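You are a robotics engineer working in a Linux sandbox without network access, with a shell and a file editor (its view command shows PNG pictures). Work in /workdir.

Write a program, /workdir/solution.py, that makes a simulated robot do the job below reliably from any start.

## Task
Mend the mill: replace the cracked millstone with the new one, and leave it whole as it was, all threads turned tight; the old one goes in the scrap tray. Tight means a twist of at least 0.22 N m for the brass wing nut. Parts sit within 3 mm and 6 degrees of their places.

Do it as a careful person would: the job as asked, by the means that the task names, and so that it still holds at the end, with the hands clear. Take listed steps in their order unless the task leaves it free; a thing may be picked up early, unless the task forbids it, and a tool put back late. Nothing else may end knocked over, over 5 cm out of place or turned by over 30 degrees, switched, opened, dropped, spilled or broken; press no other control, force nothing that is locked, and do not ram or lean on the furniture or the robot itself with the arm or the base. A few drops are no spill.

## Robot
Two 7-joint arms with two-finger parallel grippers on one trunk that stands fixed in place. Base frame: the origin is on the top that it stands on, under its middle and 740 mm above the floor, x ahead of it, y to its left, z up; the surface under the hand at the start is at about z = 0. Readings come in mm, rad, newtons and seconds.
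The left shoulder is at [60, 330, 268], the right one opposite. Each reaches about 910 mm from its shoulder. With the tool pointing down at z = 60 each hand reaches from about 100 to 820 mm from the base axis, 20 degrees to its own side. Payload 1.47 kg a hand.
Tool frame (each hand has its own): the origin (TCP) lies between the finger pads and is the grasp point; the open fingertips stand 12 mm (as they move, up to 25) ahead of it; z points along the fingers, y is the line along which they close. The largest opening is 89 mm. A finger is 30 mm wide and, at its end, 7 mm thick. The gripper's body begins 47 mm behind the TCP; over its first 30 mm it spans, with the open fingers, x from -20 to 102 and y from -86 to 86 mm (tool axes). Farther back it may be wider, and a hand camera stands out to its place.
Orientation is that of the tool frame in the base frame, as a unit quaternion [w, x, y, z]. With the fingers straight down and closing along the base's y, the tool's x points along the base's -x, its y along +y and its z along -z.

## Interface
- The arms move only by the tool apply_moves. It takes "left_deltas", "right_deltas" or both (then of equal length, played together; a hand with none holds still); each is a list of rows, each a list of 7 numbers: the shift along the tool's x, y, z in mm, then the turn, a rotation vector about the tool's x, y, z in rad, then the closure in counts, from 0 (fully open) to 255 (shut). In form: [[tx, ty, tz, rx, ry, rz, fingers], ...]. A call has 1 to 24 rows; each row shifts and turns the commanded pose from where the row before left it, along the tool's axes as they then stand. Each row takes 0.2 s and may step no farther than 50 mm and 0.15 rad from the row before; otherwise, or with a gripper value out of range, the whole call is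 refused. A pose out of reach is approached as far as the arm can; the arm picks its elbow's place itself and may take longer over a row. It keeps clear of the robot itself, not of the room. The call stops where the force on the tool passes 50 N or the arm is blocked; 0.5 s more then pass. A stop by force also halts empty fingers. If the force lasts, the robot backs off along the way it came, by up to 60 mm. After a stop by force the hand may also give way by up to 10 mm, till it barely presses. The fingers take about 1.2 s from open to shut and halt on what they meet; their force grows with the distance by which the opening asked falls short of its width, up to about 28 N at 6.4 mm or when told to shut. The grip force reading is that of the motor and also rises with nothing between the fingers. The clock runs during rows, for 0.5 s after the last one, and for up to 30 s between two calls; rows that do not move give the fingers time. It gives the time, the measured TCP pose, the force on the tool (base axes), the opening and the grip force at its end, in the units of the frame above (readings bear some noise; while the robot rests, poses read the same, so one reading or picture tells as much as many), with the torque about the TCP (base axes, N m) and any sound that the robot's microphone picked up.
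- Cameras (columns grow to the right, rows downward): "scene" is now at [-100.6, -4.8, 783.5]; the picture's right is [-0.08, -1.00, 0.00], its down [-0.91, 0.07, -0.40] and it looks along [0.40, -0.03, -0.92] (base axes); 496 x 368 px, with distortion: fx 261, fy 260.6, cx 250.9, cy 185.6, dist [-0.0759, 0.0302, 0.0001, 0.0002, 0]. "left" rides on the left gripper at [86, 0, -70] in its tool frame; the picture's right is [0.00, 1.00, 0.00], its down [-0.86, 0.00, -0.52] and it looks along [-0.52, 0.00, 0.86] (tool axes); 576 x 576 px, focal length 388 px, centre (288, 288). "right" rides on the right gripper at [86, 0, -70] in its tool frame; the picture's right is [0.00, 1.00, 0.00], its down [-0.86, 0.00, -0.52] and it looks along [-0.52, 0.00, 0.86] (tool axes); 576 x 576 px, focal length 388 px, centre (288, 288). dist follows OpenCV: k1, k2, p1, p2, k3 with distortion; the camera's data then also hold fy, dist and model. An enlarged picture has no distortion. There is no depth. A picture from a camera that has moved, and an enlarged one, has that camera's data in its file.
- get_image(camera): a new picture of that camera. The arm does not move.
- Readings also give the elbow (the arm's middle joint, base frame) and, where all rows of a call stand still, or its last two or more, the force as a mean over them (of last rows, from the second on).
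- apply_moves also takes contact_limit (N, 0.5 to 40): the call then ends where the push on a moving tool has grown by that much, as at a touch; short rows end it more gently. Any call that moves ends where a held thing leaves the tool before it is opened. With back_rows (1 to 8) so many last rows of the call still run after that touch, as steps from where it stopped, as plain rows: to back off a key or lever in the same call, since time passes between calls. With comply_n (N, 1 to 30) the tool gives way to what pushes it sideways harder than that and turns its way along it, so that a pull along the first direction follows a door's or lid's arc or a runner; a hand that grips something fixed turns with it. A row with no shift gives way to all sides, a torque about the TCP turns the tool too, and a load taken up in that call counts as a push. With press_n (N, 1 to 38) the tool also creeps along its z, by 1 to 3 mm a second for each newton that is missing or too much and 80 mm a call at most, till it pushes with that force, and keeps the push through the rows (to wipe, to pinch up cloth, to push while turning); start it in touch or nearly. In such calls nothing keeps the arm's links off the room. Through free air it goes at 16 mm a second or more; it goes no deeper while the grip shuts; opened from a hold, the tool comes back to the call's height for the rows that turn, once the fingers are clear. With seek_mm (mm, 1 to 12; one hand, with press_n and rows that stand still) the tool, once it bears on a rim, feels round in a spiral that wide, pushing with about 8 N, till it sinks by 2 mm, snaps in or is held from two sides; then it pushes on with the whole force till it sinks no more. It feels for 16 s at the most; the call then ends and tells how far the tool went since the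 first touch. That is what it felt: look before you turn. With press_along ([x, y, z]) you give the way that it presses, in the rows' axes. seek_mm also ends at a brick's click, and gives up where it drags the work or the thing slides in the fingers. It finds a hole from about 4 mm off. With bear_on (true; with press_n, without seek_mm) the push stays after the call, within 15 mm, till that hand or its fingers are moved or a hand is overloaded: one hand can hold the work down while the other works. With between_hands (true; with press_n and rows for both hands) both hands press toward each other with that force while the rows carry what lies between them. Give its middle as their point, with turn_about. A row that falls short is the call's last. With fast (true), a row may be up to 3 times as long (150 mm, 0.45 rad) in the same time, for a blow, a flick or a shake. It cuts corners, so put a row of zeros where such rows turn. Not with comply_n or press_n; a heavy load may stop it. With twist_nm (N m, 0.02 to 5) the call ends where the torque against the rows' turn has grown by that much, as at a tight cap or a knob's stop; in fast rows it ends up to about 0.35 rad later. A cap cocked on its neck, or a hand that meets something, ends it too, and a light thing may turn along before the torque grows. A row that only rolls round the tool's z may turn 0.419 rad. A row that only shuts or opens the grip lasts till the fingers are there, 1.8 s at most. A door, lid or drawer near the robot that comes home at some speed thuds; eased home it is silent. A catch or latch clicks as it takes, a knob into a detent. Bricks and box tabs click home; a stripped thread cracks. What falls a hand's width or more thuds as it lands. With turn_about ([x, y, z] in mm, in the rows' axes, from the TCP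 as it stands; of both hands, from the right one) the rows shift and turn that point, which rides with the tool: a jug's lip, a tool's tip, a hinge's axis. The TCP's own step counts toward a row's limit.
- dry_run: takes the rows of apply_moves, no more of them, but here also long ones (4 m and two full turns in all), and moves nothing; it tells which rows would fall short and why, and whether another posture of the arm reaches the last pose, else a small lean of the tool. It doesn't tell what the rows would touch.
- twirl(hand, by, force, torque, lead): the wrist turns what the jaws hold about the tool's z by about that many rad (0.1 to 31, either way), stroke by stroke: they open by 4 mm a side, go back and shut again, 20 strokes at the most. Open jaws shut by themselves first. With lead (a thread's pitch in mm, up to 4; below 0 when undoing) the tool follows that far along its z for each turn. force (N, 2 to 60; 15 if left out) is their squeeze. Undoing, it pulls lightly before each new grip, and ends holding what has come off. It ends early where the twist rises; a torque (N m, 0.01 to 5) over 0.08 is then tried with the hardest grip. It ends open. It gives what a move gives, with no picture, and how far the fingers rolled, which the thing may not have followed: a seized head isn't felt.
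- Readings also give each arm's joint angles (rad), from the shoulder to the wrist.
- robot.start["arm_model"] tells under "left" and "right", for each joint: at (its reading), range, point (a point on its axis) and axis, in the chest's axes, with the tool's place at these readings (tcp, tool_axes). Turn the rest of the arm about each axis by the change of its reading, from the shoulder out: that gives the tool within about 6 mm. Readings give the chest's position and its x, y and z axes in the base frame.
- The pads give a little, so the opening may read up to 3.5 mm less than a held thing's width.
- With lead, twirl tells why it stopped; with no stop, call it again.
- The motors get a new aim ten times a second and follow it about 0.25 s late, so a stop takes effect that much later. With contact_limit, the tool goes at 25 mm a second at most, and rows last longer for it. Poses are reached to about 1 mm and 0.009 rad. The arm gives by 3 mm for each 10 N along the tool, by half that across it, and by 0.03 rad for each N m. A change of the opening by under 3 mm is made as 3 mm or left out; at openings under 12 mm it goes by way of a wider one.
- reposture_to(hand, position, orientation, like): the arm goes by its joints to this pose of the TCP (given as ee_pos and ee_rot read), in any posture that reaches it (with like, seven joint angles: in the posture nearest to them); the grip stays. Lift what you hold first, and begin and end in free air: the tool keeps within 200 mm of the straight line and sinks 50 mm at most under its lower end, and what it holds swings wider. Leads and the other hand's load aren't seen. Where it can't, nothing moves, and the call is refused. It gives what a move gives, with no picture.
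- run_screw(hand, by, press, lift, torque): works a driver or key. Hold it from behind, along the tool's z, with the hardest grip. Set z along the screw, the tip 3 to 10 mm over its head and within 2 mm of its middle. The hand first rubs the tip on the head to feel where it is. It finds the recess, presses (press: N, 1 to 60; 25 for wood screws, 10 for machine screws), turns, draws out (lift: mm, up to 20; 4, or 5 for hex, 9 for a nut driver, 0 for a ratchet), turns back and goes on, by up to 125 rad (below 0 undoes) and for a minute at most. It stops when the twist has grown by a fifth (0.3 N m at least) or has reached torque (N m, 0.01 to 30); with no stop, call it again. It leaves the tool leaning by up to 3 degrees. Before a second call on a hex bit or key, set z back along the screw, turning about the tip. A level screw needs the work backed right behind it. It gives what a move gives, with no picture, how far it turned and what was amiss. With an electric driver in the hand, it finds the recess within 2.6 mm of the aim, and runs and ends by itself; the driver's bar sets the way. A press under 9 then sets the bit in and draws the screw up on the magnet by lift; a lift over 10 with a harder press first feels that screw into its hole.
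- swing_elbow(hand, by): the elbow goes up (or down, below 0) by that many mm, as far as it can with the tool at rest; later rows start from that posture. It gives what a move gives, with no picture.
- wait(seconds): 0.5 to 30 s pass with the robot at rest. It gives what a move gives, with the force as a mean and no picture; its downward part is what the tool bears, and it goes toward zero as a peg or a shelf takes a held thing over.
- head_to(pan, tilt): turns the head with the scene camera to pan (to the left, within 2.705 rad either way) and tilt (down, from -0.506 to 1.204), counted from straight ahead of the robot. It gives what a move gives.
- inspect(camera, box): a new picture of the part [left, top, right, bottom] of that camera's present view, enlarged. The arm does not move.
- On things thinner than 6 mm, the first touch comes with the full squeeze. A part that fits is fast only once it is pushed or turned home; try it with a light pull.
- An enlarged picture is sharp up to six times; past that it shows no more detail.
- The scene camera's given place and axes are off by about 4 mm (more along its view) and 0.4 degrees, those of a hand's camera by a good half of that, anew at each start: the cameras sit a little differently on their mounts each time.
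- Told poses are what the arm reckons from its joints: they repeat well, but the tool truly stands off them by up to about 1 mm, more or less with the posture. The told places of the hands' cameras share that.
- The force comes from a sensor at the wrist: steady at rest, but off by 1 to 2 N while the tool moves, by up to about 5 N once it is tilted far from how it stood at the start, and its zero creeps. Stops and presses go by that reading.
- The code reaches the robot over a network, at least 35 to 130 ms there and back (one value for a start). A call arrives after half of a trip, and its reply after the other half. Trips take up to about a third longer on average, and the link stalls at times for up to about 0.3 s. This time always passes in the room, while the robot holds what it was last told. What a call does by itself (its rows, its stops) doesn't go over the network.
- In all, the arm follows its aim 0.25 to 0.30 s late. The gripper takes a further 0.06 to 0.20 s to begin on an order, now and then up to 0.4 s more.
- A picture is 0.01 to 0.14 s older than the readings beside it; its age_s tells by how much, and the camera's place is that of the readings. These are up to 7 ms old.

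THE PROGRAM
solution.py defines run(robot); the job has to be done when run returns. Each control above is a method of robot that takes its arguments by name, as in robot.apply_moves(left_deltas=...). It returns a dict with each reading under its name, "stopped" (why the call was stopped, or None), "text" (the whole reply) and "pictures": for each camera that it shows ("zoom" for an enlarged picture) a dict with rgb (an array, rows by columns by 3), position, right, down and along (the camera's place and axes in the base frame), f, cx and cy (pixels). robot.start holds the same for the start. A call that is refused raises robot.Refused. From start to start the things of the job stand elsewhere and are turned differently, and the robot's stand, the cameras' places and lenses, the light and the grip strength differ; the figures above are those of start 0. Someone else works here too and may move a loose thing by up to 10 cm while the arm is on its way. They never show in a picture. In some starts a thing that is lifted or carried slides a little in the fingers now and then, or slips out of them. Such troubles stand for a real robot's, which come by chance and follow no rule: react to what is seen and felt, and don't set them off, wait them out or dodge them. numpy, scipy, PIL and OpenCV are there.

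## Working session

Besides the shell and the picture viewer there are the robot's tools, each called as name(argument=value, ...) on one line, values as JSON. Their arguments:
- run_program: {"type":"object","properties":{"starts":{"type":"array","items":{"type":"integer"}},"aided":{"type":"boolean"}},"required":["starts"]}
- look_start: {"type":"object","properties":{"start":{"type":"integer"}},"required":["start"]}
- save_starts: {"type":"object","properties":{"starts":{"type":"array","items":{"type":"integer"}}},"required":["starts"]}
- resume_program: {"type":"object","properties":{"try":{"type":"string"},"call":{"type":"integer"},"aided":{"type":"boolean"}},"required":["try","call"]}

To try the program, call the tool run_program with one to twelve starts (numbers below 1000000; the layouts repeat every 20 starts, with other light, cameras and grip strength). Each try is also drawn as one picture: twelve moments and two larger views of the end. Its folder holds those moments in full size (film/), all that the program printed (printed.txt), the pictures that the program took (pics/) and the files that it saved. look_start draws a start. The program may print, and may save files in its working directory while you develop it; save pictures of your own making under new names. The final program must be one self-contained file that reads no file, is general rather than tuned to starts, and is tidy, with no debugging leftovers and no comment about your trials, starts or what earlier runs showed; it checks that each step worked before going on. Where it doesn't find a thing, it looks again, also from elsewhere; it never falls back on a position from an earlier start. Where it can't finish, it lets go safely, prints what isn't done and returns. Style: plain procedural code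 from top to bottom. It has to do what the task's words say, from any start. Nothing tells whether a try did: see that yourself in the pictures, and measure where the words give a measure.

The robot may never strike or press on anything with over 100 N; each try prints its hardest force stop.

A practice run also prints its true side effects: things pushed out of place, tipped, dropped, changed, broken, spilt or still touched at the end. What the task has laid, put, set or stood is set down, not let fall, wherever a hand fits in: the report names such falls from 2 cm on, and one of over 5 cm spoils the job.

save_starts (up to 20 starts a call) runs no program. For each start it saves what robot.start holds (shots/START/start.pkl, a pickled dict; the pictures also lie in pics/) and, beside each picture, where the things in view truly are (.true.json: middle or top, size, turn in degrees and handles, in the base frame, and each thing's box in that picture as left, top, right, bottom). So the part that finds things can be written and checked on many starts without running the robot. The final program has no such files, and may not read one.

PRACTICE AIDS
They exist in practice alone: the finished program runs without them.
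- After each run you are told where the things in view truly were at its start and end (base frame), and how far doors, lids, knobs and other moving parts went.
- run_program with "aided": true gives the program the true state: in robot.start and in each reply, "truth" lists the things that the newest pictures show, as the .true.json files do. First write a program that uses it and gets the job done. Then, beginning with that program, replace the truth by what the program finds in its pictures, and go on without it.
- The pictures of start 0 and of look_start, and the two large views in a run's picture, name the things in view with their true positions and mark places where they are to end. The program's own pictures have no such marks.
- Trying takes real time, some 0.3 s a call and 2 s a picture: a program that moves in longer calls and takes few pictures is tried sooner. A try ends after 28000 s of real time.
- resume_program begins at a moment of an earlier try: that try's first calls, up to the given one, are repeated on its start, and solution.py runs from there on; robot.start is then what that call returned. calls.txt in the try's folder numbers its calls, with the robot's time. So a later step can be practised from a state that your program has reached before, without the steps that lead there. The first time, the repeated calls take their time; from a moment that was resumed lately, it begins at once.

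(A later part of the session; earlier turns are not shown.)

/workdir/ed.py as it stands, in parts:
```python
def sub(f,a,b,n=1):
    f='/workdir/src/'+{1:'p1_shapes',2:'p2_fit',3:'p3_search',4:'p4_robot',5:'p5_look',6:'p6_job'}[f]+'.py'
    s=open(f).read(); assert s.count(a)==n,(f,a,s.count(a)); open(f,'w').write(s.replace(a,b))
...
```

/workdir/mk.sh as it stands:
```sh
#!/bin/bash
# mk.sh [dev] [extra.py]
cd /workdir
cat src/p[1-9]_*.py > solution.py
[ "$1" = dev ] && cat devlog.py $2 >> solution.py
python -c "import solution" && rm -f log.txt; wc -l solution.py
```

```bash
cd /workdir; cat src/p6_*.py; cat devlog.py; cat x_r.py
```

```text
# ---------------------------------------------------------------- handling the parts

NUT_GRIP = 27                  # the grasp point's height over the nut's foot, with the fingertips on its hub
NUT_PLAY = 21                  # how far the fingers turn on the hub before they meet the wings
LOWEST_OVER_SPINDLE = 116.5    # any lower, and the palm would meet the spindle's tip
LEANS = (-25, 65)              # how far the hand can lean near the table

# The grips on each upright part, best first: the tool's yaws in the part's frame, the height of
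# the grasp point, the part's width there and the opening with which the fingers come.
GRIPS = {
    "nut": [((90, 270), NUT_GRIP, 16.7, 40), ((0, 180), 32, 41, 54)],
    "hopper": [(range(18, 360, 36), 41, 54, 78)],
    "old stone": [(range(0, 360, 60), 64, 28, 50)],
    "new stone": [(range(0, 360, 60), 57, 28, 56)],
    "crank": [((60, 120, 240, 300), 26.5, 42, 62)],
}
# Makeshift grips for a part that has fallen: the point between the fingers and the line along which
# they close (both in the part's frame), the part's width there and the opening.
PINCHES = {
    "nut": [((0, 0, 15.5), 90, 40, 54), ((0, 0, 5.5), 0, 16.7, 32),
            ((0, 16, 16), 0, 3.2, 20), ((0, -16, 16), 0, 3.2, 20)],
    "hopper": [((0, 0, 27), line, 55, 78) for line in range(0, 180, 18)],
    "crank": [((0, -85, 36), 90, 22, 44)],
}


def seat_options(name):
    """The poses on the mill in which the part is as it was at first."""
    period = 360 if name == "hopper" else LOOKS[name]["period"]
    place = np.r_[world["mill"][:2, 3], SEAT[name]]
    return [pose(place, state["places"][name][:3, :3] @ spin("z", yaw)) for yaw in range(0, 360, period)]


def off_table(frame, width):
    """The tool pose, raised if need be so that the fingertips only just bear on the table."""
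    return shifted(frame, [0, 0, max(0, -1.5 - moved(frame, faces_of(hand_blocks(width)))[..., 2].min())])


def proper_grips(name):
    """Each grip's cost and tool pose, with the part's width and the opening."""
    grips, leans = (GRIPS[name][:1], (0,)) if on_spindle(name) else (GRIPS[name], (0, -20, 20))
    for rank, (yaws, height, width, opening) in enumerate(grips):
        for yaw, lean in itertools.product(yaws, leans):
            grip = pointing_down([0, 0, height - 10], yaw, lean) @ pose([0, 0, -10])
            strain = min(abs(wrist_at(seat @ grip)) for seat in seat_options(name)) if name != "old stone" else 0
            frame = off_table(world[name] @ grip, width)
            if tilt(frame) > 145 and norm(frame - world[name] @ grip) < 5:
                yield 3 * rank + abs(lean) / 4 + max(0, strain - 135) / 3, frame, (width, opening)


def makeshift_grips(name):
    """Grips on a fallen part, the best being those from which the hand can lean it back to upright."""
    for point, line, width, opening in PINCHES.get(name, []):
        for side, lean, share, depth in itertools.product((0, 180), (-24, 0, 24), (0, 0.5, 1), (10, 5)):
            across = world[name][:3, :3] @ spin("z", line + side)[:, 0]
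            slope = np.degrees(np.arcsin(across[2]))
            frame = pose(moved(world[name], point), spin("ZXY", [heading(across) - 90, share * slope, 180 + lean]))
            frame = off_table(frame @ pose([lean / 3, 0, depth - reach_of_tips(width)]), width)
            contacts = moved(inv(frame), moved(world[name], point) + np.outer([-0.5, 0.5], across) * width)
            bite, askew = reach_of_tips(width) - contacts[:, 2].max(), abs(slope) * (1 - share)
            needed = lean_of(inv(world[name]) @ frame)
            short = abs(needed - np.clip(needed, *LEANS))
            cost = short / 4 + (abs(lean) + abs(needed)) / 60 + askew / 3 + abs(slope) / 10 + 3 * (width < 6)
            if bite > 1 and askew < 22 and tilt(frame) > 140:
                yield cost + 5 / bite, frame, (width, opening)


def finger_blocks(sizes):
    """The room that the fingers take up between the part's width and the opening."""
    return np.concatenate([hand_blocks(sizes[0] + 6), hand_blocks(sizes[1])])


def choose_grip(name):
    """Picks the hand and the grip; gives the tool pose, the part's width and the opening."""
    for hand in ("left", "right"):
        use(hand)
        unwind()
        for grips in (proper_grips,) if on_spindle(name) else (proper_grips, makeshift_grips):
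            goal, sizes = best_pose(grips(name), finger_blocks)
            if sizes:
                state["makeshift"] = grips is makeshift_grips
                return goal, *sizes
    lose(name)
    raise Mishap(f"neither hand can get at the {name}")


def approach(name):
    """Puts the open fingers of a hand round the part, wherever it is; gives its width there."""
    for _ in range(5):
        if name not in world:
            find(name)
        goal, width, opening = choose_grip(name)
        grip = inv(world[name]) @ goal
        set_jaws(opening, at_once=False)
        travel(shifted(goal, [0, 0, 75]))
        if not measure(name, look()) or norm((world[name] @ grip - goal)[:3, 3]) > 20:
            continue
        if norm(rotation_vector((inv(goal) @ world[name] @ grip)[:3, :3])) > 0.2:
            continue
        goal = world[name] @ grip
        follow([goal @ pose([0, 0, -45])], 25)
        feel_to(goal, 7)
        if measure(name, look()) and norm((world[name] @ grip - tool())[:3, 3]) < 5:
            feel_to(world[name] @ grip, 7)
            return width
        follow([tool() @ pose([0, 0, -45])], 15)
    raise Mishap(f"the fingers cannot be put round the {name}")


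def close_on(name, width):
    set_jaws(0)
    if abs(reading("grip_width") - width) > 4:
        if not on_spindle(name):
            lose(name)
        raise Mishap(f"the fingers did not close properly on the {name}")


def stroke_back(frame, way):
    """Lets go of the nut and comes back by half a turn from that pose, for the next stroke."""
    set_jaws(52)
    roll(-180 * way)
    frame = pose(frame[:3, 3], spin("z", -180 * way) @ frame[:3, :3])
    follow([frame], 10)
    return frame


def unscrew(width):
    """Undoes the nut until it comes away at a light pull."""
    frame = pointing_down([*world["mill"][:2, 3], world["nut"][2, 3] + NUT_GRIP], yaw_of(tool()))
    for _ in range(20):
        sweep = max(105 - wrist(), 5)
        close_on("nut", width)
        if roll(sweep, PITCH * sweep / 360):
            raise Mishap("the nut does not turn")
        frame = pose(frame[:3, 3] + [0, 0, PITCH * sweep / 360], spin("z", sweep) @ frame[:3, :3])
        world["nut"] = frame @ inv(pointing_down([0, 0, NUT_GRIP], 90 + NUT_PLAY))
        if world["nut"][2, 3] > SEAT["nut"] + 6:
            before = tool()
            feel_to(shifted(before, [0, 0, 5]), 8, step=1.5)
            if tool()[2, 3] > before[2, 3] + 3:
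                world["nut"] = tool() @ inv(before) @ world["nut"]
                return
        frame = stroke_back(frame, 1)
    raise Mishap("the nut does not come off")


def take(name):
    """Grips the part and lifts it free."""
    if name == "old stone" and "crank" not in world:
        find("crank")
    width = approach(name)
    threaded = on_spindle(name)
    riders = [name]
    if "crank" in world and name.endswith("stone") and \
            norm(world["crank"][:3, 3] - moved(world[name], [0, 0, 24])) < 8:
        riders.append("crank")
    if name == "nut" and threaded:
        unscrew(width)
    else:
        close_on(name, width)
    state["held width"] = reading("grip_width")
    for rider in riders:
        held[rider] = inv(tool()) @ world[rider]
    rise = SPINDLE_TOP + 8 - world[name][2, 3] if threaded else 30
    follow([shifted(tool(), [0, 0, rise])], 10)


def let_go(name, height):
    """Opens the fingers, lifts the hand, and looks whether the load has come to rest at that height."""
    names, drop = list(held), world[name][2, 3] - height
    set_jaws(min(reading("grip_width") + 28, 88))
    for part in names:
        world[part] = upright(world[part], world[part][2, 3] - drop)
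    follow([shifted(tool(), [0, 0, 70])], 20)
    picture = look()
    for part in names:
        measure(part, picture)


def set_down(name, goal, floor):
    """Lowers the tool at the goal until the part, or a fingertip, bears on the floor, and lets go."""
    goal = shifted(goal, [0, 0, floor - moved(goal, bulk(hand_blocks(reading("grip_width"))))[:, 2].min()])
    follow([shifted(goal, [0, 0, 25])], 20)
    feel_to(shifted(goal, [0, 0, 1.5 if state["makeshift"] else -8]), 5 if name.endswith("stone") else 3, step=3)
    if tool()[2, 3] > goal[2, 3] + 4:
        feel_to(shifted(goal, [0, 0, -2]), 6, step=2)
    if tool()[2, 3] > goal[2, 3] + 12:
        raise Mishap(f"something is in the way of the {name}")
    let_go(name, floor)


def held_blocks(_):
    return finger_blocks((reading("grip_width"), min(reading("grip_width") + 28, 88)))


def resting_options(name, spot, floor, spot_cost=0):
    """Tool poses that stand the part on the spot, as nearly upright as the hand can lean."""
    for yaw in range(0, 360, 30):
        frame = pose([*spot, 0], spin("z", yaw)) @ inv(held[name])
        lean = np.clip(lean_of(frame), *LEANS)
        frame = frame @ pose(turn=spin("y", lean - lean_of(frame)))
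        lowest = moved(frame, bulk(hand_blocks(reading("grip_width"))))[:, 2].min()
        cost = abs(abs(wrist_at(frame)) - 85) / 10 if state["makeshift"] else abs(turn_to(frame)) / 90
        yield spot_cost + cost, shifted(frame, [0, 0, floor - lowest]), floor


def free_spots(name):
    """Places on the bare table with room round them, with a cost for each, the handiest first."""
    room = 140 if "crank" in held else 110 if name.endswith("stone") else 85
    i, j = np.nonzero(distances(plan_of(standing(), 5) | (clutter() > 0))[::4, ::4] > room)
    spots = np.stack([MAP_X[4 * i], MAP_Y[4 * j]], 1)
    reach = norm(spots - SHOULDER[state["hand"]], axis=1)
    aside = SIDE[state["hand"]] * (spots - world["mill"][:2, 3])[:, 1]
    cost = norm(spots - (tool() if state["makeshift"] else world["mill"])[:2, 3], axis=1) + 2 * np.maximum(80 - aside, 0)
    cost += 5 * np.maximum(abs(reach - 420) - 180, 0) + 5 * np.maximum(200 - spots[:, 0], 0)
    return [(cost[k] / 40, spots[k]) for k in np.argsort(cost)]


def put_on_table(name):
    options = [option for cost, spot in free_spots(name)[:160:10] for option in resting_options(name, spot, 0, cost)]
    goal, _ = best_pose(options, held_blocks)
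    if goal is None:
        raise Stuck(f"there is no room to put the {name} down")
    travel(goal)
    measure_load(look())
    set_down(name, goal, 0)


def put_in_tray(name):
    for _ in range(4):
        if "tray" not in world:
            find("tray")
        spot = world["tray"][:2, 3]
        goal, floor = best_pose(resting_options(name, spot, 4), held_blocks)
        if goal is None:
            raise Mishap("the hand cannot get at the tray")
        travel(goal)
        picture = look()
        measure_load(picture)
        if measure("tray", picture) and norm(world["tray"][:2, 3] - spot) < 25:
            return set_down(name, shifted(goal, (world["tray"] - goal @ held[name])[:3, 3]), floor)
    raise Mishap("the tray is not where it was seen")


def put_on_mill(name):
    """Threads the part onto the spindle (the crank: onto the stone's boss) and lowers it to its seat."""
    options = [(0, shifted(seat, [0, 0, 30]) @ inv(held[name]), seat) for seat in seat_options(name)]
    goal, seat = best_pose(options, held_blocks)
    if goal is None:
        return put_on_table(name)
    travel(goal)
    picture = look()
    move_mill(refine("mill", world["mill"], [picture], [1, 1, 0, 0, 0, 0], reaches=(2, 1.2)))
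    measure_load(picture)
    seat = pose(world["mill"][:3, 3], seat[:3, :3])
    mouth, bottom = SPINDLE_TOP, 151 if name == "nut" else SEAT[name]
    if name == "crank":
        boss = alike("new stone", world["new stone"], seat)
        seat, mouth = at_height(boss, SEAT[name]), SEAT["hopper"]

    def with_part_at(height):
        frame = at_height(seat, height) @ inv(held[name])
        return at_height(frame, max(frame[2, 3], LOWEST_OVER_SPINDLE))

    def has_reached(height):
        return tool()[2, 3] < with_part_at(height)[2, 3] + 2.5

    for height in (mouth + 8, mouth + 4, mouth + 1.5):
        follow([with_part_at(height)], 12)
    for _ in range(3):
        if not has_reached(mouth - 7):
            feel_to(with_part_at(mouth - 8), 4, step=2)
        if has_reached(mouth - 7):
            feel_to(shifted(tool(), [0, 0, with_part_at(bottom - 1)[2, 3] - tool()[2, 3]]), 4 if name == "nut" else 12)
        if has_reached(bottom + 1):
            return let_go(name, bottom)
        play(np.zeros((2, 6)), press_n=6, seek_mm=4, press_along=(-tool()[2, :3]).tolist())
    follow([shifted(tool(), [0, 0, SPINDLE_TOP + 10 - world[name][2, 3]])], 8)
    raise Mishap(f"the {name} does not go down onto its seat")


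def is_at(name, place):
    if name not in world or name in held or tilt(world[name]) > 4:
        return False
    height = world[name][2, 3]
    if place == "mill":
        return on_spindle(name) and height < SEAT[name] + (10 if name == "nut" else 2.5)
    if place == "tray":
        return "tray" in world and abs(moved(inv(world["tray"]), world[name][:3, 3])[:2]).max() < 20 and height < 7
    return height < 3


def recover():
    """After a mishap: opens empty fingers and lifts the hand a little."""
    if not held:
        set_jaws(min(reading("grip_width") + 25, 88) if reading("grip_width") > 8 else 50)
        play(rows_through([shifted(tool(), [0, 0, 60])], 10))
        unwind()


def persist(step, *arguments, tries=10):
    """Carries out a step, and again after each mishap."""
    for _ in range(tries):
        try:
            return step(*arguments)
        except Mishap as mishap:
            print(f"Trying again: {mishap}.")
            state["failed poses"].append(state.pop("last pose", np.eye(4)))
            try:
                recover()
            except Mishap as further:
                print(f"Also, {further}.")
    raise Stuck("the same step keeps going wrong")


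def bring(name, place):
    """Takes the part to the mill, the tray or the table, and checks that it has arrived."""
    if name not in held:
        take(name)
    if state["makeshift"]:
        put_on_table(name)
        raise Mishap(f"the {name} had fallen and had to be stood up first")
    {"mill": put_on_mill, "tray": put_in_tray, "table": put_on_table}[place](name)
    if not is_at(name, place):
        raise Mishap(f"the {name} is not yet as it should be")


def tighten():
    """Screws the nut down and ends with small turns until the wrist reads a firm twist."""
    width = approach("nut")
    if not is_at("nut", "mill"):
        follow([tool() @ pose([0, 0, -45])], 15)
        bring("nut", "mill")
        width = approach("nut")
    lowest = SEAT["nut"] + NUT_GRIP - 0.3
    frame = pointing_down([*world["mill"][:2, 3], world["nut"][2, 3] + NUT_GRIP], yaw_of(tool()))
    for _ in range(20):
        sweep = min(-95 - wrist(), -5)
        rise = max(PITCH * sweep / 360, min(lowest - frame[2, 3], 0))
        idle = reading("torque")[2]
        close_on("nut", width)
        if roll(sweep, rise, per_row=15, twist_nm=0.3):
            for _ in range(10):
                roll(-3)
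                if call("wait", seconds=0.5)[state["hand"] + "_torque"][2] - idle > 0.36:
                    set_jaws(52)
                    world["nut"] = pose([*frame[:2, 3], SEAT["nut"]], spin("z", yaw_of(tool()) - 90 + NUT_PLAY))
                    follow([shifted(tool(), [0, 0, 70])], 20)
                    if not measure("nut", look()) or world["nut"][2, 3] > SEAT["nut"] + 2:
                        raise Mishap("the nut has jammed before its seat")
                    return
            frame = pointing_down(frame[:3, 3], yaw_of(tool()))
        else:
            frame = pose(frame[:3, 3] + [0, 0, rise], spin("z", sweep) @ frame[:3, :3])
        frame = stroke_back(frame, -1)
    raise Mishap("the nut does not get tight")


def check_all():
    """Looks at the finished mill and at the tray once more."""
    pictures = [look() for angles in ((-90, -60), (60, 90)) if hover(world["mill"][:2, 3], 250, angles)]
    for name, place in state["places"].items():
        world[name] = refine(name, world[name], pictures, [2, 2, 2, 1, 1, 3])
        turned = abs(wrapped(heading(world[name][:3, 0]) - heading(place[:3, 0])))
        if not (convincing(name, world[name], pictures) and is_at(name, "mill")) or name == "crank" and turned > 6:
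            raise Stuck(f"the {name} does not sit as it did")
    hover(world.get("tray", last_seen.get("tray"))[:2, 3], 200)
    picture = look()
    for name in ("tray", "old stone"):
        if name not in world or not measure(name, picture):
            find(name)
    if not is_at("old stone", "tray"):
        bring("old stone", "tray")


STEPS = [
    ("find the mill and its parts", survey),
    ("take the wing nut off", bring, "nut", "table"),
    ("take the hopper off", bring, "hopper", "table"),
    ("put the cracked stone in the scrap tray", bring, "old stone", "tray"),
    ("fit the new stone", bring, "new stone", "mill"),
    ("put the crank back", bring, "crank", "mill"),
    ("put the hopper back", bring, "hopper", "mill"),
    ("put the wing nut back", bring, "nut", "mill"),
    ("tighten the wing nut", tighten),
    ("check the work", check_all),
]


def run(robot):
    for record in (world, last_seen, held):
        record.clear()
    state.update({"robot": robot, "readings": robot.start, "hand": "left", "closure": {"left": 0, "right": 0},
                  "camera error": {}, "mill as seen": {}, "failed poses": [],
                  "bare table": np.zeros((len(MAP_X), len(MAP_Y)), bool)})
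    for number, (_, *step) in enumerate(STEPS):
        try:
            persist(*step)
        except Stuck as trouble:
            print(f"Stopped: {trouble}. Not done: {'; '.join(words for words, *_ in STEPS[number:])}.")
            break
    else:
        print("The mill is mended and the cracked stone is in the scrap tray.")
    try:
        if held:
            persist(lambda: held and put_on_table(next(iter(held))), tries=3)
        if "mill" in world:
            persist(rest, tries=2)
    except Stuck as trouble:
        print(f"The hand could not be put away: {trouble}.")


# ================= dev instrumentation =================
import time as _time, pickle as _pickle, sys as _sys
np.set_printoptions(precision=1,suppress=True,linewidth=200)
_T={};_TN={'nut':'brass wing nut','hopper':'mill hopper','old stone':'cracked millstone','new stone':'new millstone','crank':'mill crank','tray':'scrap tray'}
_C={'nut':[0,0,11.5],'hopper':[0,0,20],'old stone':[0,0,24],'new stone':[0,0,24],'crank':[0,-5.3,29],'tray':[0,0,11]}
_n=[0];_LOG=open('log.txt','w')
def _p(*a): print('%5.0f #%d'%(state['readings']['clock'],_n[0]),*a,file=_LOG,flush=True)
def _s(T): return 'None' if T is None else '(%.1f %.1f %.1f) yaw %.1f tilt %.1f'%(*T[:3,3],heading(T[:3,0]),tilt(T))
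def _e(name,T):
    t=_T.get(_TN.get(name))
    if t is None or T is None: return ''
    return 'err %s true yaw %.0f tilt %.0f'%(moved(T,_C[name])-t['centre'],t['yaw']+90,t['tilt'])
def _tl(): return 'tool (%.1f %.1f %.1f) yaw %.1f wr %.0f w %.1f F %s Tz %.2f j %s'%(*tool()[:3,3],yaw_of(tool()),wrist(),reading('grip_width'),reading('wrist_force'),reading('torque')[2],np.array(reading('joint angles')[:6]))
class _Rob:
    def __init__(s,r): s.r=r;s.start=r.start;s.Refused=r.Refused
    def __getattr__(s,k):
        def f(**a):
            r=getattr(s.r,k)(**a);_n[0]+=1
            for o in r.get('truth',[]):
                if 'centre' in o: _T[o['name']]=o
            ex=[l[:200] for l in r['text'].split('\n') if l and not l.startswith(('left','right','chest','head','clock','stopped in row','taken','every row','stops so far'))]
            if ex and k!='inspect': _p('      text:',k,ex[:2])
            if r['stopped'] and 'as much as was asked' not in r['stopped']: _p('      STOP',r['stopped'][:150])
            return r
        return f
def _wrap(n,after):
    f=globals()[n]
    def g(*a,**k):
        try: r=f(*a,**k)
        except Exception as e: _p('   !!',n,type(e).__name__,e,_tl());raise
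        after(r,*a,**k);return r
    globals()[n]=g
_last=[None]
def _once(T): o=_last[0] is not T;_last[0]=T;return o
_wrap('convincing',lambda r,n,T,P:_once(T) and _p('   conv',n,len(P),_s(T),'a %.2f k %.2f'%(agreement(n,T,P),colour_share(n,T,P)) if T is not None else '',r,_e(n,T)))
_wrap('calibrate',lambda r:_p('CAL',state['hand'],state['camera error'][state['hand']][:3],(state['camera error'][state['hand']][3:]*573).round()/10,_s(world['mill']),['%.2f'%agreement('mill',world['mill'],[p]) for p in r]))
_wrap('feel_to',lambda r,g,f,**k:_p('   feel',g[:3,3],f,'hit' if r else '',_tl()))
_wrap('follow',lambda r,F,s:_p('   at',tool()[:3,3]-F[-1][:3,3],_tl()))
_wrap('roll',lambda r,*a,**k:(r or abs(a[0])<6) and _p('   roll %.0f'%a[0],r,_tl()))
_wrap('close_on',lambda r,n,w:_p('   closed',n,_tl()))
_wrap('measure_load',lambda r,p:[_p('   load',n,T[:3,3],np.degrees(np.arccos(-T[2,2])).round(1),'%.1f'%heading(T[:3,0])) for n,T in held.items()])
_wrap('move_mill',lambda r,T:state['hand'] in state['camera error'] and _p('   mill',_s(T)))
_wrap('take',lambda r,n:_p('TAKEN',n,state['hand']))
_wrap('let_go',lambda r,n,h:_p('LETGO',n))
_wrap('recover',lambda r:_p('RECOVER'))
_wrap('examine',lambda r,n,p:_p('EXAMINE',n,p,r,_s(world.get(n)),_e(n,world.get(n))))
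_wrap('search',lambda r,n,P,p,s,tumbled=False:tumbled and _p('   tumble',n,len(P),p,_s(r),'b %.2f'%belief(n,r,P),_e(n,r)))
def _snap():
    _pickle.dump((_n[0],{k:v for k,v in state.items() if k not in('robot','readings')},world,last_seen,held),open('snap_%03d.pkl'%_n[0],'wb'))
_wrap('take',lambda r,n:_snap());_wrap('let_go',lambda r,n,h:_snap());_wrap('survey',lambda r:_snap())
def _restore(robot,f):
    n,s,w,l,h=_pickle.load(open(f,'rb'));_n[0]=n;state.update(s);state.update(robot=robot,readings=robot.start)
    for a,b in ((world,w),(last_seen,l),(held,h)): a.clear();a.update(b)
_run=run
def run(robot):
    t=_time.time();c=_time.process_time()
    if '_setup' in globals(): _setup()
    try: _run(_Rob(robot))
    finally: print('real %.0f cpu %.0f'%(_time.time()-t,_time.process_time()-c))
def _resume(folder,snap,callno,go):
    global run
    def run(robot):
        r=_Rob(robot);_restore(r,'/workdir/runs/%s/snap_%03d.pkl'%(folder,snap));_n[0]=callno
        state.setdefault('mill as seen',{'left':world['mill']});state.setdefault('failed poses',[])
        st=_pickle.load(open('/workdir/shots/%d/start.pkl'%(int(folder.split('start')[1])%20),'rb'))
        r.start={**robot.start,'pictures':st['pictures']}
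        t=_time.time()
        try: go()
        except Stuck as e: print('STUCK',e)
        print('real %.0f'%(_time.time()-t))
def _steps(k):
    for _,*step in STEPS[k:]: persist(*step)
def _truth(n):
    t=_T.get(_TN[n]);return None if t is None else (t['centre'],t['yaw'],t['tilt'])
def _drop(name,h,lean,spot=None):
    persist(lambda:name in held or take(name),tries=3)
    spot=free_spots(name)[0][1] if spot is None else spot
    travel(pointing_down([*spot,h],bearing(pose([*spot,0]))+180,lean))
    follow([at_height(tool(),h)],20);_snap()
    set_jaws(88);lose(name);_p('DROPPED',name,spot,h,lean)
    recover();persist(find,name);_p('FOUND',name,_s(world[name]),_truth(name));_snap()
    persist(bring,name,'table',tries=5);_p('PARKED',name,_s(world[name]),_truth(name))
def _bp(r,o,b):
    if r[0] is not None: _p('   best',r[0][:3,3],'yaw %.0f wrist_at %.0f lean %.0f tilt %.0f'%(yaw_of(r[0]),wrist_at(r[0]),lean_of(r[0]),tilt(r[0])),r[1] if isinstance(r[1],tuple) else '')
    else: _p('   best NONE')
_wrap('best_pose',_bp)
_L0={}
_call=call
def call(control,**a):
    r=_call(control,**a)
    for o in r.get('truth',[]):
        if o['name'] not in _TN.values() or o['name']=='scrap tray':
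            c=np.array(o.get('centre',o.get('top')),float);k=(o['name'],'centre' in o,round(c[0]/90) if 'jar' in o['name'] else 0,round(c[1]/90) if 'jar' in o['name'] else 0)
            if k in _L0 and norm(c-_L0[k])>1.5 and 'centre' in o: _p('   !!MOVED',o['name'],_L0[k],c)
            _L0[k]=c
    return r
_wrap('unwind',lambda r:reading('ee_pos')[2]>415 and _p('   unwound?',_tl()))

def _dropat(name,off,h,dest='table'):
    persist(lambda:name in held or take(name),tries=3)
    if norm(tool()[:2,3]-world['mill'][:2,3]-off)>40: travel(pose([*(world['mill'][:2,3]+off),h],tool()[:3,:3]))
    follow([pose([*(world['mill'][:2,3]+off),h],tool()[:3,:3])],20);_snap()
    set_jaws(88);lose(name);_p('DROPPED',name,off,h);recover()
    persist(bring,name,dest,tries=6);_p('PARKED',name,_s(world[name]),_truth(name))
def _go():
    state['closure']['left']=255
    _dropat('nut',[12,5],200)
    _dropat('nut',[3,-4],200)
    _dropat('nut',[52,20],200)
_resume('024_start7',104,104,_go)
```

```bash
cd /workdir; cat ed.py; python - <<'E'
from ed import *
sub(6,'''"camera error": {}, "mill as seen": {}, "failed poses": [],''','''"camera error": {}, "mill as seen": {}, "failed poses": [], "makeshift": False,''')
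E
./mk.sh dev
```

```text
def sub(f,a,b,n=1):
    f='/workdir/src/'+{1:'p1_shapes',2:'p2_fit',3:'p3_search',4:'p4_robot',5:'p5_look',6:'p6_job'}[f]+'.py'
    s=open(f).read(); assert s.count(a)==n,(f,a,s.count(a)); open(f,'w').write(s.replace(a,b))
def cut(f,a,b,new):
    f='/workdir/src/'+{1:'p1_shapes',2:'p2_fit',3:'p3_search',4:'p4_robot',5:'p5_look',6:'p6_job'}[f]+'.py'
    s=open(f).read(); i=s.index(a); j=s.index(b,i) if b else len(s); open(f,'w').write(s[:i]+new+s[j:])
1529 solution.py
```

run_program(starts=[9,12,18,1,10,15,8,11], aided=true)

```text
start 9: the program ran to its end; ended at 645 s after 370 calls; force stops 0; side effects: none; picture: runs/026_start9/film.png
truly, at the start (base frame, mm): new millstone middle [81.0, -127.0, 24.0], turned -10.0 degrees; mill crank middle [330.0, 5.0, 109.0], turned -90.0 degrees; mill hopper middle [330.0, 10.0, 124.0], turned -90.0 degrees; brass wing nut middle [330.0, 10.0, 155.0], turned -90.0 degrees; cracked millstone middle [330.0, 10.0, 80.0], turned -90.0 degrees; scrap tray top [300.0, 220.0, 4.0], turned -90.0 degrees; corn mill leaflet middle [644.0, -275.0, 133.0], turned -92.0 degrees; scrap tray middle [300.0, 220.0, 11.0], turned -90.0 degrees
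truly, at the end (base frame, mm): new millstone middle [330.0, 10.0, 80.0], turned -30.0 degrees; mill crank middle [331.0, 5.0, 109.0], turned -90.0 degrees; mill hopper middle [331.0, 10.0, 124.0], turned -136.0 degrees; brass wing nut middle [330.0, 10.0, 155.0], turned -108.0 degrees; cracked millstone middle [300.0, 221.0, 28.0], turned -90.0 degrees; scrap tray top [300.0, 220.0, 4.0], turned -90.0 degrees; canning jar middle [520.0, 610.0, 63.0], turned -104.0 degrees; corn mill leaflet middle [644.0, -275.0, 133.0], turned -92.0 degrees
Trying again: the hopper slipped out of the fingers.
Trying again: the hopper had fallen and had to be stood up first.
The mill is mended and the cracked stone is in the scrap tray.
real 1530 cpu 45

start 12: the program ran to its end; ended at 587 s after 335 calls; force stops 0; side effects: none; picture: runs/026_start12/film.png
truly, at the start (base frame, mm): new millstone middle [156.0, -191.0, 24.0], turned -54.0 degrees; mill crank middle [280.0, 5.0, 109.0], turned -90.0 degrees; mill hopper middle [280.0, 10.0, 124.0], turned -90.0 degrees; brass wing nut middle [280.0, 10.0, 155.0], turned -90.0 degrees; cracked millstone middle [280.0, 10.0, 80.0], turned -90.0 degrees; scrap tray top [250.0, 220.0, 4.0], turned -90.0 degrees; corn mill leaflet middle [570.0, -246.0, 133.0], turned -96.0 degrees; scrap tray middle [250.0, 220.0, 11.0], turned -90.0 degrees; canning jar middle [650.0, 410.0, 84.0], turned -76.0 degrees
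truly, at the end (base frame, mm): new millstone middle [280.0, 10.0, 80.0], turned -150.0 degrees; mill crank middle [279.0, 5.0, 109.0], turned -90.0 degrees; mill hopper middle [280.0, 10.0, 124.0], turned -91.0 degrees; brass wing nut middle [280.0, 10.0, 155.0], turned 47.0 degrees; cracked millstone middle [251.0, 220.0, 28.0], turned -90.0 degrees; scrap tray top [250.0, 220.0, 4.0], turned -90.0 degrees; corn mill leaflet middle [570.0, -246.0, 133.0], turned -96.0 degrees; canning jar middle [470.0, 610.0, 63.0], turned -104.0 degrees; canning jar middle [650.0, 410.0, 84.0], turned -76.0 degrees; canning jar middle [610.0, 530.0, 63.0], turned -90.0 degrees
The mill is mended and the cracked stone is in the scrap tray.
real 1455 cpu 28

start 18: the program ran to its end; ended at 1859 s after 963 calls; force stops 0; side effects: none; picture: runs/026_start18/film.png
truly, at the start (base frame, mm): new millstone middle [162.0, -253.0, 24.0], turned 96.0 degrees; mill crank middle [280.0, -45.0, 109.0], turned -90.0 degrees; mill hopper middle [280.0, -40.0, 124.0], turned -90.0 degrees; brass wing nut middle [280.0, -40.0, 155.0], turned -90.0 degrees; cracked millstone middle [280.0, -40.0, 80.0], turned -90.0 degrees; scrap tray top [250.0, 170.0, 4.0], turned -90.0 degrees; corn mill leaflet middle [572.0, -250.0, 133.0], turned -87.0 degrees
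truly, at the end (base frame, mm): new millstone middle [280.0, -40.0, 80.0], turned 29.0 degrees; mill crank middle [280.0, -46.0, 109.0], turned -91.0 degrees; mill hopper middle [281.0, -40.0, 124.0], turned -89.0 degrees; brass wing nut middle [280.0, -40.0, 155.0], turned 42.0 degrees; cracked millstone middle [251.0, 169.0, 28.0], turned -90.0 degrees; scrap tray top [250.0, 170.0, 4.0], turned -90.0 degrees; canning jar middle [470.0, 560.0, 63.0], turned -104.0 degrees; corn mill leaflet middle [572.0, -250.0, 133.0], turned -87.0 degrees; canning jar middle [650.0, 360.0, 84.0], turned -76.0 degrees; canning jar middle [610.0, 480.0, 63.0], turned -90.0 degrees
Trying again: the fingers cannot be put round the crank.
Trying again: the fingers cannot be put round the crank.
Trying again: the fingers cannot be put round the crank.
Trying again: the fingers cannot be put round the crank.
Trying again: the fingers cannot be put round the crank.
Trying again: the fingers cannot be put round the crank.
Trying again: the fingers cannot be put round the crank.
Trying again: the fingers cannot be put round the crank.
Trying again: the fingers cannot be put round the crank.
Trying again: the nut slipped out of the fingers.
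Trying again: the nut slipped out of the fingers.
Trying again: the nut had fallen and had to be stood up first.
The mill is mended and the cracked stone is in the scrap tray.
real 3353 cpu 431

start 1: the program ran to its end; ended at 587 s after 344 calls; force stops 0; side effects: none; picture: runs/026_start1/film.png
truly, at the start (base frame, mm): new millstone middle [217.0, -197.0, 24.0], turned -64.0 degrees; mill crank middle [330.0, 5.0, 109.0], turned -90.0 degrees; mill hopper middle [330.0, 10.0, 124.0], turned -90.0 degrees; brass wing nut middle [330.0, 10.0, 155.0], turned -90.0 degrees; cracked millstone middle [330.0, 10.0, 80.0], turned -90.0 degrees; scrap tray top [300.0, 220.0, 4.0], turned -90.0 degrees; scrap tray middle [300.0, 220.0, 11.0], turned -90.0 degrees; corn mill leaflet middle [560.0, -304.0, 133.0], turned -82.0 degrees
truly, at the end (base frame, mm): new millstone middle [330.0, 11.0, 80.0], turned -30.0 degrees; mill crank middle [330.0, 5.0, 109.0], turned -90.0 degrees; mill hopper middle [331.0, 10.0, 124.0], turned -90.0 degrees; brass wing nut middle [330.0, 10.0, 155.0], turned -119.0 degrees; cracked millstone middle [300.0, 220.0, 28.0], turned -89.0 degrees; scrap tray top [300.0, 220.0, 4.0], turned -90.0 degrees; corn mill leaflet middle [560.0, -304.0, 133.0], turned -82.0 degrees; canning jar middle [520.0, 610.0, 63.0], turned -104.0 degrees
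Trying again: the hopper slipped out of the fingers.
The mill is mended and the cracked stone is in the scrap tray.
real 1432 cpu 31

start 10: the program ran to its end; ended at 564 s after 329 calls; force stops 0; side effects: none; picture: runs/026_start10/film.png
truly, at the start (base frame, mm): new millstone middle [302.0, -66.0, 24.0], turned 86.0 degrees; mill crank middle [280.0, 105.0, 109.0], turned -90.0 degrees; mill hopper middle [280.0, 110.0, 124.0], turned -90.0 degrees; brass wing nut middle [280.0, 110.0, 155.0], turned -90.0 degrees; cracked millstone middle [280.0, 110.0, 80.0], turned -90.0 degrees; scrap tray top [250.0, 320.0, 4.0], turned -90.0 degrees; corn mill leaflet middle [492.0, -144.0, 133.0], turned -98.0 degrees; canning jar middle [470.0, 710.0, 63.0], turned -104.0 degrees
truly, at the end (base frame, mm): new millstone middle [281.0, 110.0, 80.0], turned 150.0 degrees; mill crank middle [280.0, 105.0, 109.0], turned -90.0 degrees; mill hopper middle [280.0, 110.0, 124.0], turned -90.0 degrees; brass wing nut middle [280.0, 110.0, 155.0], turned -121.0 degrees; cracked millstone middle [251.0, 321.0, 28.0], turned -90.0 degrees; scrap tray top [250.0, 320.0, 4.0], turned -90.0 degrees; corn mill leaflet middle [492.0, -144.0, 133.0], turned -98.0 degrees; canning jar middle [470.0, 710.0, 63.0], turned -104.0 degrees; canning jar middle [650.0, 510.0, 84.0], turned -76.0 degrees; canning jar middle [610.0, 630.0, 63.0], turned -90.0 degrees
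The mill is mended and the cracked stone is in the scrap tray.
real 1424 cpu 26

start 15: the program ran to its end; ended at 540 s after 319 calls; force stops 0; side effects: none; picture: runs/026_start15/film.png
truly, at the start (base frame, mm): new millstone middle [210.0, -203.0, 24.0], turned 88.0 degrees; mill crank middle [230.0, -45.0, 109.0], turned -90.0 degrees; mill hopper middle [230.0, -40.0, 124.0], turned -90.0 degrees; brass wing nut middle [230.0, -40.0, 155.0], turned -90.0 degrees; cracked millstone middle [230.0, -40.0, 80.0], turned -90.0 degrees; scrap tray top [200.0, 170.0, 4.0], turned -90.0 degrees; corn mill leaflet middle [506.0, -194.0, 133.0], turned -107.0 degrees; scrap tray middle [200.0, 170.0, 11.0], turned -90.0 degrees
truly, at the end (base frame, mm): new millstone middle [230.0, -39.0, 80.0], turned 89.0 degrees; mill crank middle [230.0, -45.0, 109.0], turned -91.0 degrees; mill hopper middle [230.0, -40.0, 124.0], turned -90.0 degrees; brass wing nut middle [230.0, -40.0, 155.0], turned -121.0 degrees; cracked millstone middle [201.0, 171.0, 28.0], turned -90.0 degrees; scrap tray top [200.0, 170.0, 4.0], turned -90.0 degrees; canning jar middle [600.0, 360.0, 84.0], turned -76.0 degrees; canning jar middle [420.0, 560.0, 63.0], turned -104.0 degrees; canning jar middle [560.0, 480.0, 63.0], turned -90.0 degrees; corn mill leaflet middle [506.0, -194.0, 133.0], turned -107.0 degrees; canning jar middle [540.0, -640.0, 63.0], turned -104.0 degrees
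The mill is mended and the cracked stone is in the scrap tray.
real 1374 cpu 24

start 8: the program ran to its end; ended at 645 s after 364 calls; force stops 0; side effects: none; picture: runs/026_start8/film.png
truly, at the start (base frame, mm): new millstone middle [217.0, -140.0, 24.0], turned -99.0 degrees; mill crank middle [280.0, 55.0, 109.0], turned -90.0 degrees; mill hopper middle [280.0, 60.0, 124.0], turned -90.0 degrees; brass wing nut middle [280.0, 60.0, 155.0], turned -90.0 degrees; cracked millstone middle [280.0, 60.0, 80.0], turned -90.0 degrees; scrap tray top [250.0, 270.0, 4.0], turned -90.0 degrees; corn mill leaflet middle [524.0, -51.0, 133.0], turned -79.0 degrees; scrap tray middle [250.0, 270.0, 11.0], turned -90.0 degrees; canning jar middle [650.0, 460.0, 84.0], turned -76.0 degrees
truly, at the end (base frame, mm): new millstone middle [280.0, 59.0, 80.0], turned -91.0 degrees; mill crank middle [279.0, 54.0, 109.0], turned -92.0 degrees; mill hopper middle [280.0, 59.0, 124.0], turned -91.0 degrees; brass wing nut middle [280.0, 60.0, 155.0], turned -118.0 degrees; cracked millstone middle [250.0, 270.0, 28.0], turned -91.0 degrees; scrap tray top [250.0, 270.0, 4.0], turned -90.0 degrees; canning jar middle [470.0, 660.0, 63.0], turned -104.0 degrees; canning jar middle [650.0, 460.0, 84.0], turned -76.0 degrees; canning jar middle [610.0, 580.0, 63.0], turned -90.0 degrees
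The mill is mended and the cracked stone is in the scrap tray.
real 1577 cpu 50

start 11: the program ran to its end; ended at 714 s after 378 calls; force stops 0; side effects: none; picture: runs/026_start11/film.png
truly, at the start (base frame, mm): new millstone middle [391.0, -77.0, 24.0], turned 70.0 degrees; mill crank middle [280.0, 105.0, 109.0], turned -90.0 degrees; mill hopper middle [280.0, 110.0, 124.0], turned -90.0 degrees; brass wing nut middle [280.0, 110.0, 155.0], turned -90.0 degrees; cracked millstone middle [280.0, 110.0, 80.0], turned -90.0 degrees; scrap tray top [250.0, 320.0, 4.0], turned -90.0 degrees; corn mill leaflet middle [617.0, -26.0, 133.0], turned -90.0 degrees; canning jar middle [650.0, 510.0, 84.0], turned -76.0 degrees; scrap tray middle [250.0, 320.0, 11.0], turned -90.0 degrees; canning jar middle [470.0, 710.0, 63.0], turned -104.0 degrees; canning jar middle [610.0, 630.0, 63.0], turned -90.0 degrees
truly, at the end (base frame, mm): new millstone middle [280.0, 110.0, 80.0], turned 150.0 degrees; mill crank middle [281.0, 105.0, 109.0], turned -88.0 degrees; mill hopper middle [281.0, 110.0, 124.0], turned -90.0 degrees; brass wing nut middle [280.0, 110.0, 155.0], turned 84.0 degrees; cracked millstone middle [249.0, 318.0, 28.0], turned -90.0 degrees; scrap tray top [250.0, 320.0, 4.0], turned -90.0 degrees; canning jar middle [470.0, 710.0, 63.0], turned -104.0 degrees; canning jar middle [650.0, 510.0, 84.0], turned -76.0 degrees; canning jar middle [610.0, 630.0, 63.0], turned -90.0 degrees
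Trying again: the nut slipped out of the fingers.
Trying again: the new stone does not go down onto its seat.
The mill is mended and the cracked stone is in the scrap tray.
real 1763 cpu 49
```

```bash
cd /workdir; grep -v "   at \|text:" runs/026_start18/log.txt | cut -c1-210 | sed -n '/TAKEN new stone/,$p' | head -90
```

```text
  266 #159 TAKEN new stone left
  266 #160    best [282.3 -43.1 142.7] yaw -240 wrist_at -1 lean -20 tilt 160 
  271 #162    mill (281.5 -41.3 0.0) yaw 0.2 tilt 0.0
  271 #162    conv new stone 1 (281.6 -40.0 172.0) yaw -59.2 tilt 0.2 a 0.63 k 0.91 True err [ 0.6 -0.9  0. ] true yaw 120 tilt 0
  271 #162    load new stone [17.1  0.  53.7] 20.2 -1.2
  276 #166    feel [282.5 -43.6 210.4] 4  tool (281.8 -43.5 210.5) yaw -241.0 wr 6 w 28.0 F [0.1, -0.1, -4.8] Tz -0.01 j [ 0.4  0.2  0.7  1.8 -0.2  1.5]
  281 #167    feel [281.8 -43.5 116.5] 12  tool (282.3 -43.5 117.6) yaw -241.0 wr 10 w 28.0 F [-1.0, 0.1, -4.3] Tz -0.01 j [ 0.4  0.4  0.7  2.  -0.3  1.3]
  284 #170    conv new stone 1 (281.5 -41.3 56.0) yaw -61.4 tilt 0.4 a 0.66 k 0.80 True err [ 0.6 -1.5 -0. ] true yaw 119 tilt 0
  284 #170 LETGO new stone
  284 #170    best NONE
  284 #171    best [248.3  85.6  71.8] yaw -181 wrist_at 52 lean 0 tilt 180 (22, 44)
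  290 #173    conv crank 1 (311.6 258.9 20.8) yaw 104.5 tilt 0.0 a 0.48 k 0.70 True err [66.7 96.2 -7.2] true yaw 0 tilt 0
  290 #174    best [311.6 258.9  47.3] yaw -195 wrist_at 0 lean 0 tilt 180 (42, 62)
  294 #176    conv crank 1 (244.5 167.6 20.8) yaw 0.3 tilt 0.0 a 0.37 k 0.91 True err [-5.5 -1.7 -7.2] true yaw 0 tilt 0
  294 #176    best NONE
  294 #177    best [244.9  82.6  71.8] yaw -180 wrist_at 54 lean 0 tilt 180 (22, 44)
  301 #179    conv crank 1 (208.3 297.7 20.8) yaw -145.2 tilt 0.0 a 0.34 k 0.64 True err [-44.8 138.   -7.2] true yaw 0 tilt 0
  301 #182    best [208.5 294.2  46.7] yaw -85 wrist_at 108 lean 20 tilt 160 (42, 62)
  306 #184    conv crank 1 (253.5 164.3 20.8) yaw 1.0 tilt 0.0 a 0.52 k 0.62 True err [ 3.6 -5.  -7.2] true yaw 0 tilt 0
  306 #184    best NONE
  306 #185    best [255.   79.4  71.8] yaw -179 wrist_at 53 lean 0 tilt 180 (22, 44)
  314 #187    conv crank 1 (226.1 306.7 20.8) yaw -162.5 tilt 0.0 a 0.38 k 0.62 True err [-25.5 147.8  -7.2] true yaw 0 tilt 0
  314 #187    !! take Mishap the fingers cannot be put round the crank tool (255.6 79.9 146.7) yaw -179.0 wr 34 w 43.5 F [0.1, 0.4, -0.5] Tz -0.02 j [ 0.2 -0.5  0.7  2.7  0.4  0.9]
  314 #187    !! take Mishap the fingers cannot be put round the crank tool (255.6 79.9 146.7) yaw -179.0 wr 34 w 43.5 F [0.1, 0.4, -0.5] Tz -0.02 j [ 0.2 -0.5  0.7  2.7  0.4  0.9]
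  317 #189 RECOVER
  317 #193    best [225.3 303.4  46.7] yaw -102 wrist_at 87 lean 20 tilt 160 (42, 62)
  322 #195    conv crank 1 (251.8 163.5 20.8) yaw -0.6 tilt 0.0 a 0.52 k 0.51 True err [ 1.8 -5.8 -7.2] true yaw 0 tilt 0
  322 #195    best NONE
  322 #196    best [250.9  78.6  71.8] yaw -1 wrist_at -128 lean 0 tilt 180 (22, 44)
  335 #199    conv crank 1 (206.7 289.3 20.8) yaw -134.6 tilt 0.0 a 0.41 k 0.89 True err [-47.1 129.   -7.2] true yaw 0 tilt 0
  335 #202    best [207.6 286.   46.7] yaw -75 wrist_at 122 lean 20 tilt 160 (42, 62)
  346 #205    conv crank 1 (253.3 164.6 20.8) yaw 0.5 tilt 0.0 a 0.55 k 0.66 True err [ 3.3 -4.7 -7.2] true yaw 0 tilt 0
  346 #205    best NONE
  346 #206    best [254.   79.6  71.8] yaw 0 wrist_at -127 lean 0 tilt 180 (22, 44)
  359 #209    conv crank 1 (212.9 297.2 20.8) yaw -139.2 tilt 0.0 a 0.38 k 0.78 True err [-40.6 137.2  -7.2] true yaw 0 tilt 0
  359 #212    best [213.5 293.8  46.7] yaw -79 wrist_at 114 lean 20 tilt 160 (42, 62)
  370 #215    conv crank 1 (252.9 164.1 20.8) yaw -1.4 tilt 0.0 a 0.51 k 0.54 True err [ 2.7 -5.2 -7.2] true yaw 0 tilt 0
  370 #215    !! take Mishap the fingers cannot be put round the crank tool (213.3 293.6 253.3) yaw -79.2 wr 97 w 61.6 F [0.2, 0.2, -0.1] Tz 0.00 j [-0.3 -1.2  0.6  2.7  0.2  1.7]
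  370 #215    !! take Mishap the fingers cannot be put round the crank tool (213.3 293.6 253.3) yaw -79.2 wr 97 w 61.6 F [0.2, 0.2, -0.1] Tz 0.00 j [-0.3 -1.2  0.6  2.7  0.2  1.7]
  373 #217 RECOVER
  373 #217    best NONE
  373 #218    best [250.8  79.1  71.8] yaw -1 wrist_at -129 lean 0 tilt 180 (22, 44)
  386 #221    conv crank 1 (216.3 297.4 20.8) yaw -145.5 tilt 0.0 a 0.43 k 0.86 True err [-36.7 137.8  -7.2] true yaw 0 tilt 0
  386 #226    best [216.6 294.   46.7] yaw -85 wrist_at 107 lean 20 tilt 160 (42, 62)
  397 #229    conv crank 1 (252.8 164.2 20.8) yaw 0.8 tilt 0.0 a 0.53 k 0.61 True err [ 2.9 -5.1 -7.2] true yaw 0 tilt 0
  397 #229    best NONE
  397 #230    best [254.   79.2  71.8] yaw 1 wrist_at -127 lean 0 tilt 180 (22, 44)
  410 #233    conv crank 1 (217.0 298.3 20.8) yaw -146.4 tilt 0.0 a 0.44 k 0.84 True err [-35.9 138.8  -7.2] true yaw 0 tilt 0
  410 #238    best [217.3 294.9  46.7] yaw -86 wrist_at 106 lean 20 tilt 160 (42, 62)
  420 #241    conv crank 1 (253.0 164.3 20.8) yaw 1.1 tilt 0.0 a 0.53 k 0.64 True err [ 3.1 -5.  -7.2] true yaw 0 tilt 0
  420 #241    best NONE
  420 #242    best [254.7  79.3  71.8] yaw 1 wrist_at -127 lean 0 tilt 180 (22, 44)
  433 #245    conv crank 1 (202.6 285.2 20.8) yaw -129.9 tilt 0.0 a 0.46 k 0.89 True err [-51.5 124.6  -7.2] true yaw 0 tilt 0
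  433 #245    !! take Mishap the fingers cannot be put round the crank tool (255.5 79.7 147.4) yaw 1.5 wr -112 w 44.0 F [0.3, 0.4, -0.4] Tz -0.02 j [ 1.5 -0.5 -0.6  2.7 -0.3  0.9]
  433 #245    !! take Mishap the fingers cannot be put round the crank tool (255.5 79.7 147.4) yaw 1.5 wr -112 w 44.0 F [0.3, 0.4, -0.4] Tz -0.02 j [ 1.5 -0.5 -0.6  2.7 -0.3  0.9]
  437 #247 RECOVER
  437 #250    best [203.8 282.   46.7] yaw -70 wrist_at 129 lean 20 tilt 160 (42, 62)
  448 #253    conv crank 1 (253.3 164.5 20.8) yaw 0.4 tilt 0.0 a 0.51 k 0.69 True err [ 3.3 -4.8 -7.2] true yaw 0 tilt 0
  448 #253    best NONE
  448 #254    best [252.6  79.5  73.7] yaw -180 wrist_at 53 lean -24 tilt 156 (22, 44)
  455 #256    conv crank 1 (246.1 172.3 20.8) yaw -0.3 tilt 0.0 a 0.40 k 0.00 False err [-3.9  3.  -7.2] true yaw 0 tilt 0
  455 #256    conv crank 1 (244.6 235.7 20.8) yaw -176.1 tilt 0.0 a 0.27 k 0.26 False err [-5.8 77.  -7.2] true yaw 0 tilt 0
  473 #268    tumble crank 3 [249.3 237.   35. ] (250.7 168.5 27.9) yaw 0.1 tilt 0.6 b 0.56 err [ 1.  -0.8 -0.2] true yaw 0 tilt 0
  473 #268 EXAMINE crank [256.3 244.   18.8] True (250.8 168.5 27.9) yaw 0.2 tilt 0.0 err [ 0.8 -0.8 -0.1] true yaw 0 tilt 0
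  473 #269    best [250.8 168.5  54.4] yaw -240 wrist_at -20 lean 0 tilt 180 (42, 62)
  494 #271    conv crank 1 (251.0 169.0 27.9) yaw 0.2 tilt 0.0 a 0.57 k 0.55 True err [ 1.  -0.3 -0.1] true yaw 0 tilt 0
  498 #273    feel [251.  169.   54.4] 7  tool (250.8 169.2 53.7) yaw -239.7 wr -30 w 62.1 F [0.1, 0.4, -0.1] Tz -0.03 j [ 0.4 -0.4  0.3  3.   0.3  0.5]
  498 #274    conv crank 1 (250.3 168.9 27.9) yaw 0.3 tilt 0.0 a 0.59 k 0.00 False err [ 0.3 -0.4 -0.1] true yaw 0 tilt 0
  498 #274    conv crank 1 (232.8 179.7 27.9) yaw -145.2 tilt 0.0 a 0.23 k 0.28 False err [-20.2  20.   -0.1] true yaw 0 tilt 0
  516 #287    tumble crank 3 [251.5 237.   40. ] (251.0 168.4 27.9) yaw 0.1 tilt 0.4 b 0.54 err [ 1.  -1.  -0.1] true yaw 0 tilt 0
  516 #287 EXAMINE crank [254.  244.   18.8] True (251.0 168.4 28.1) yaw 0.1 tilt 0.0 err [ 1.  -0.9  0.1] true yaw 0 tilt 0
  516 #288    best [251.  168.4  54.6] yaw -240 wrist_at -20 lean 0 tilt 180 (42, 62)
  537 #290    conv crank 1 (250.8 168.9 28.1) yaw 0.1 tilt 0.0 a 0.57 k 0.55 True err [ 0.9 -0.4  0.1] true yaw 0 tilt 0
  541 #292    feel [250.8 168.9  54.6] 7  tool (251.2 169.5 54.7) yaw -239.9 wr -31 w 62.1 F [0.3, 0.4, 0.0] Tz -0.02 j [ 0.4 -0.4  0.4  3.   0.3  0.6]
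  541 #293    conv crank 1 (250.7 169.1 28.1) yaw 0.2 tilt 0.0 a 0.62 k 0.00 False err [ 0.7 -0.2  0.1] true yaw 0 tilt 0
  541 #293    conv crank 1 (233.0 179.7 28.1) yaw -145.2 tilt 0.0 a 0.22 k 0.28 False err [-20.1  20.1   0.1] true yaw 0 tilt 0
  559 #306    tumble crank 3 [251.3 236.9  40. ] (250.8 168.5 27.8) yaw 0.1 tilt 0.6 b 0.55 err [ 1.1 -0.9 -0.3] true yaw 0 tilt 0
  559 #306 EXAMINE crank [253.8 243.9  18.8] True (250.9 168.5 27.9) yaw 0.1 tilt 0.0 err [ 0.9 -0.8 -0.1] true yaw 0 tilt 0
  559 #307    best [250.9 168.5  54.4] yaw -240 wrist_at -20 lean 0 tilt 180 (42, 62)
  581 #309    conv crank 1 (250.9 169.3 27.9) yaw 0.1 tilt 0.0 a 0.57 k 0.54 True err [ 1.   0.  -0.1] true yaw 0 tilt 0
  585 #311    feel [250.9 169.3  54.4] 7  tool (251.1 168.7 54.2) yaw -239.5 wr -31 w 62.1 F [0.2, 0.5, -0.1] Tz -0.01 j [ 0.4 -0.4  0.4  3.   0.3  0.5]
  585 #312    conv crank 1 (250.3 169.3 27.9) yaw 0.2 tilt 0.0 a 0.59 k 0.00 False err [ 0.3  0.  -0.1] true yaw 0 tilt 0
  585 #312    conv crank 1 (232.5 179.9 27.9) yaw -144.9 tilt 0.0 a 0.22 k 0.30 False err [-20.5  20.3  -0.1] true yaw 0 tilt 0
  588 #313    !! take Mishap the fingers cannot be put round the crank tool (251.4 169.3 99.7) yaw -239.3 wr -32 w 62.1 F [-0.1, 0.4, -0.3] Tz -0.02 j [ 0.4 -0.6  0.4  3.   0.3  0.8]
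  588 #313    !! take Mishap the fingers cannot be put round the crank tool (251.4 169.3 99.7) yaw -239.3 wr -32 w 62.1 F [-0.1, 0.4, -0.3] Tz -0.02 j [ 0.4 -0.6  0.4  3.   0.3  0.8]
  591 #315 RECOVER
  607 #327    tumble crank 3 [251.4 237.3  40. ] (250.9 168.5 27.8) yaw 0.1 tilt 0.4 b 0.56 err [ 1.1 -0.9 -0.3] true yaw 0 tilt 0
  607 #327 EXAMINE crank [253.9 244.3  18.8] True (251.0 168.5 27.9) yaw 0.1 tilt 0.0 err [ 1.  -0.8 -0.1] true yaw 0 tilt 0
  607 #328    best [251.  168.5  54.4] yaw 60 wrist_at -80 lean 0 tilt 180 (42, 62)
  632 #331    conv crank 1 (251.0 169.3 27.9) yaw 0.2 tilt 0.0 a 0.54 k 0.61 True err [ 1.  -0.  -0.1] true yaw 0 tilt 0
```

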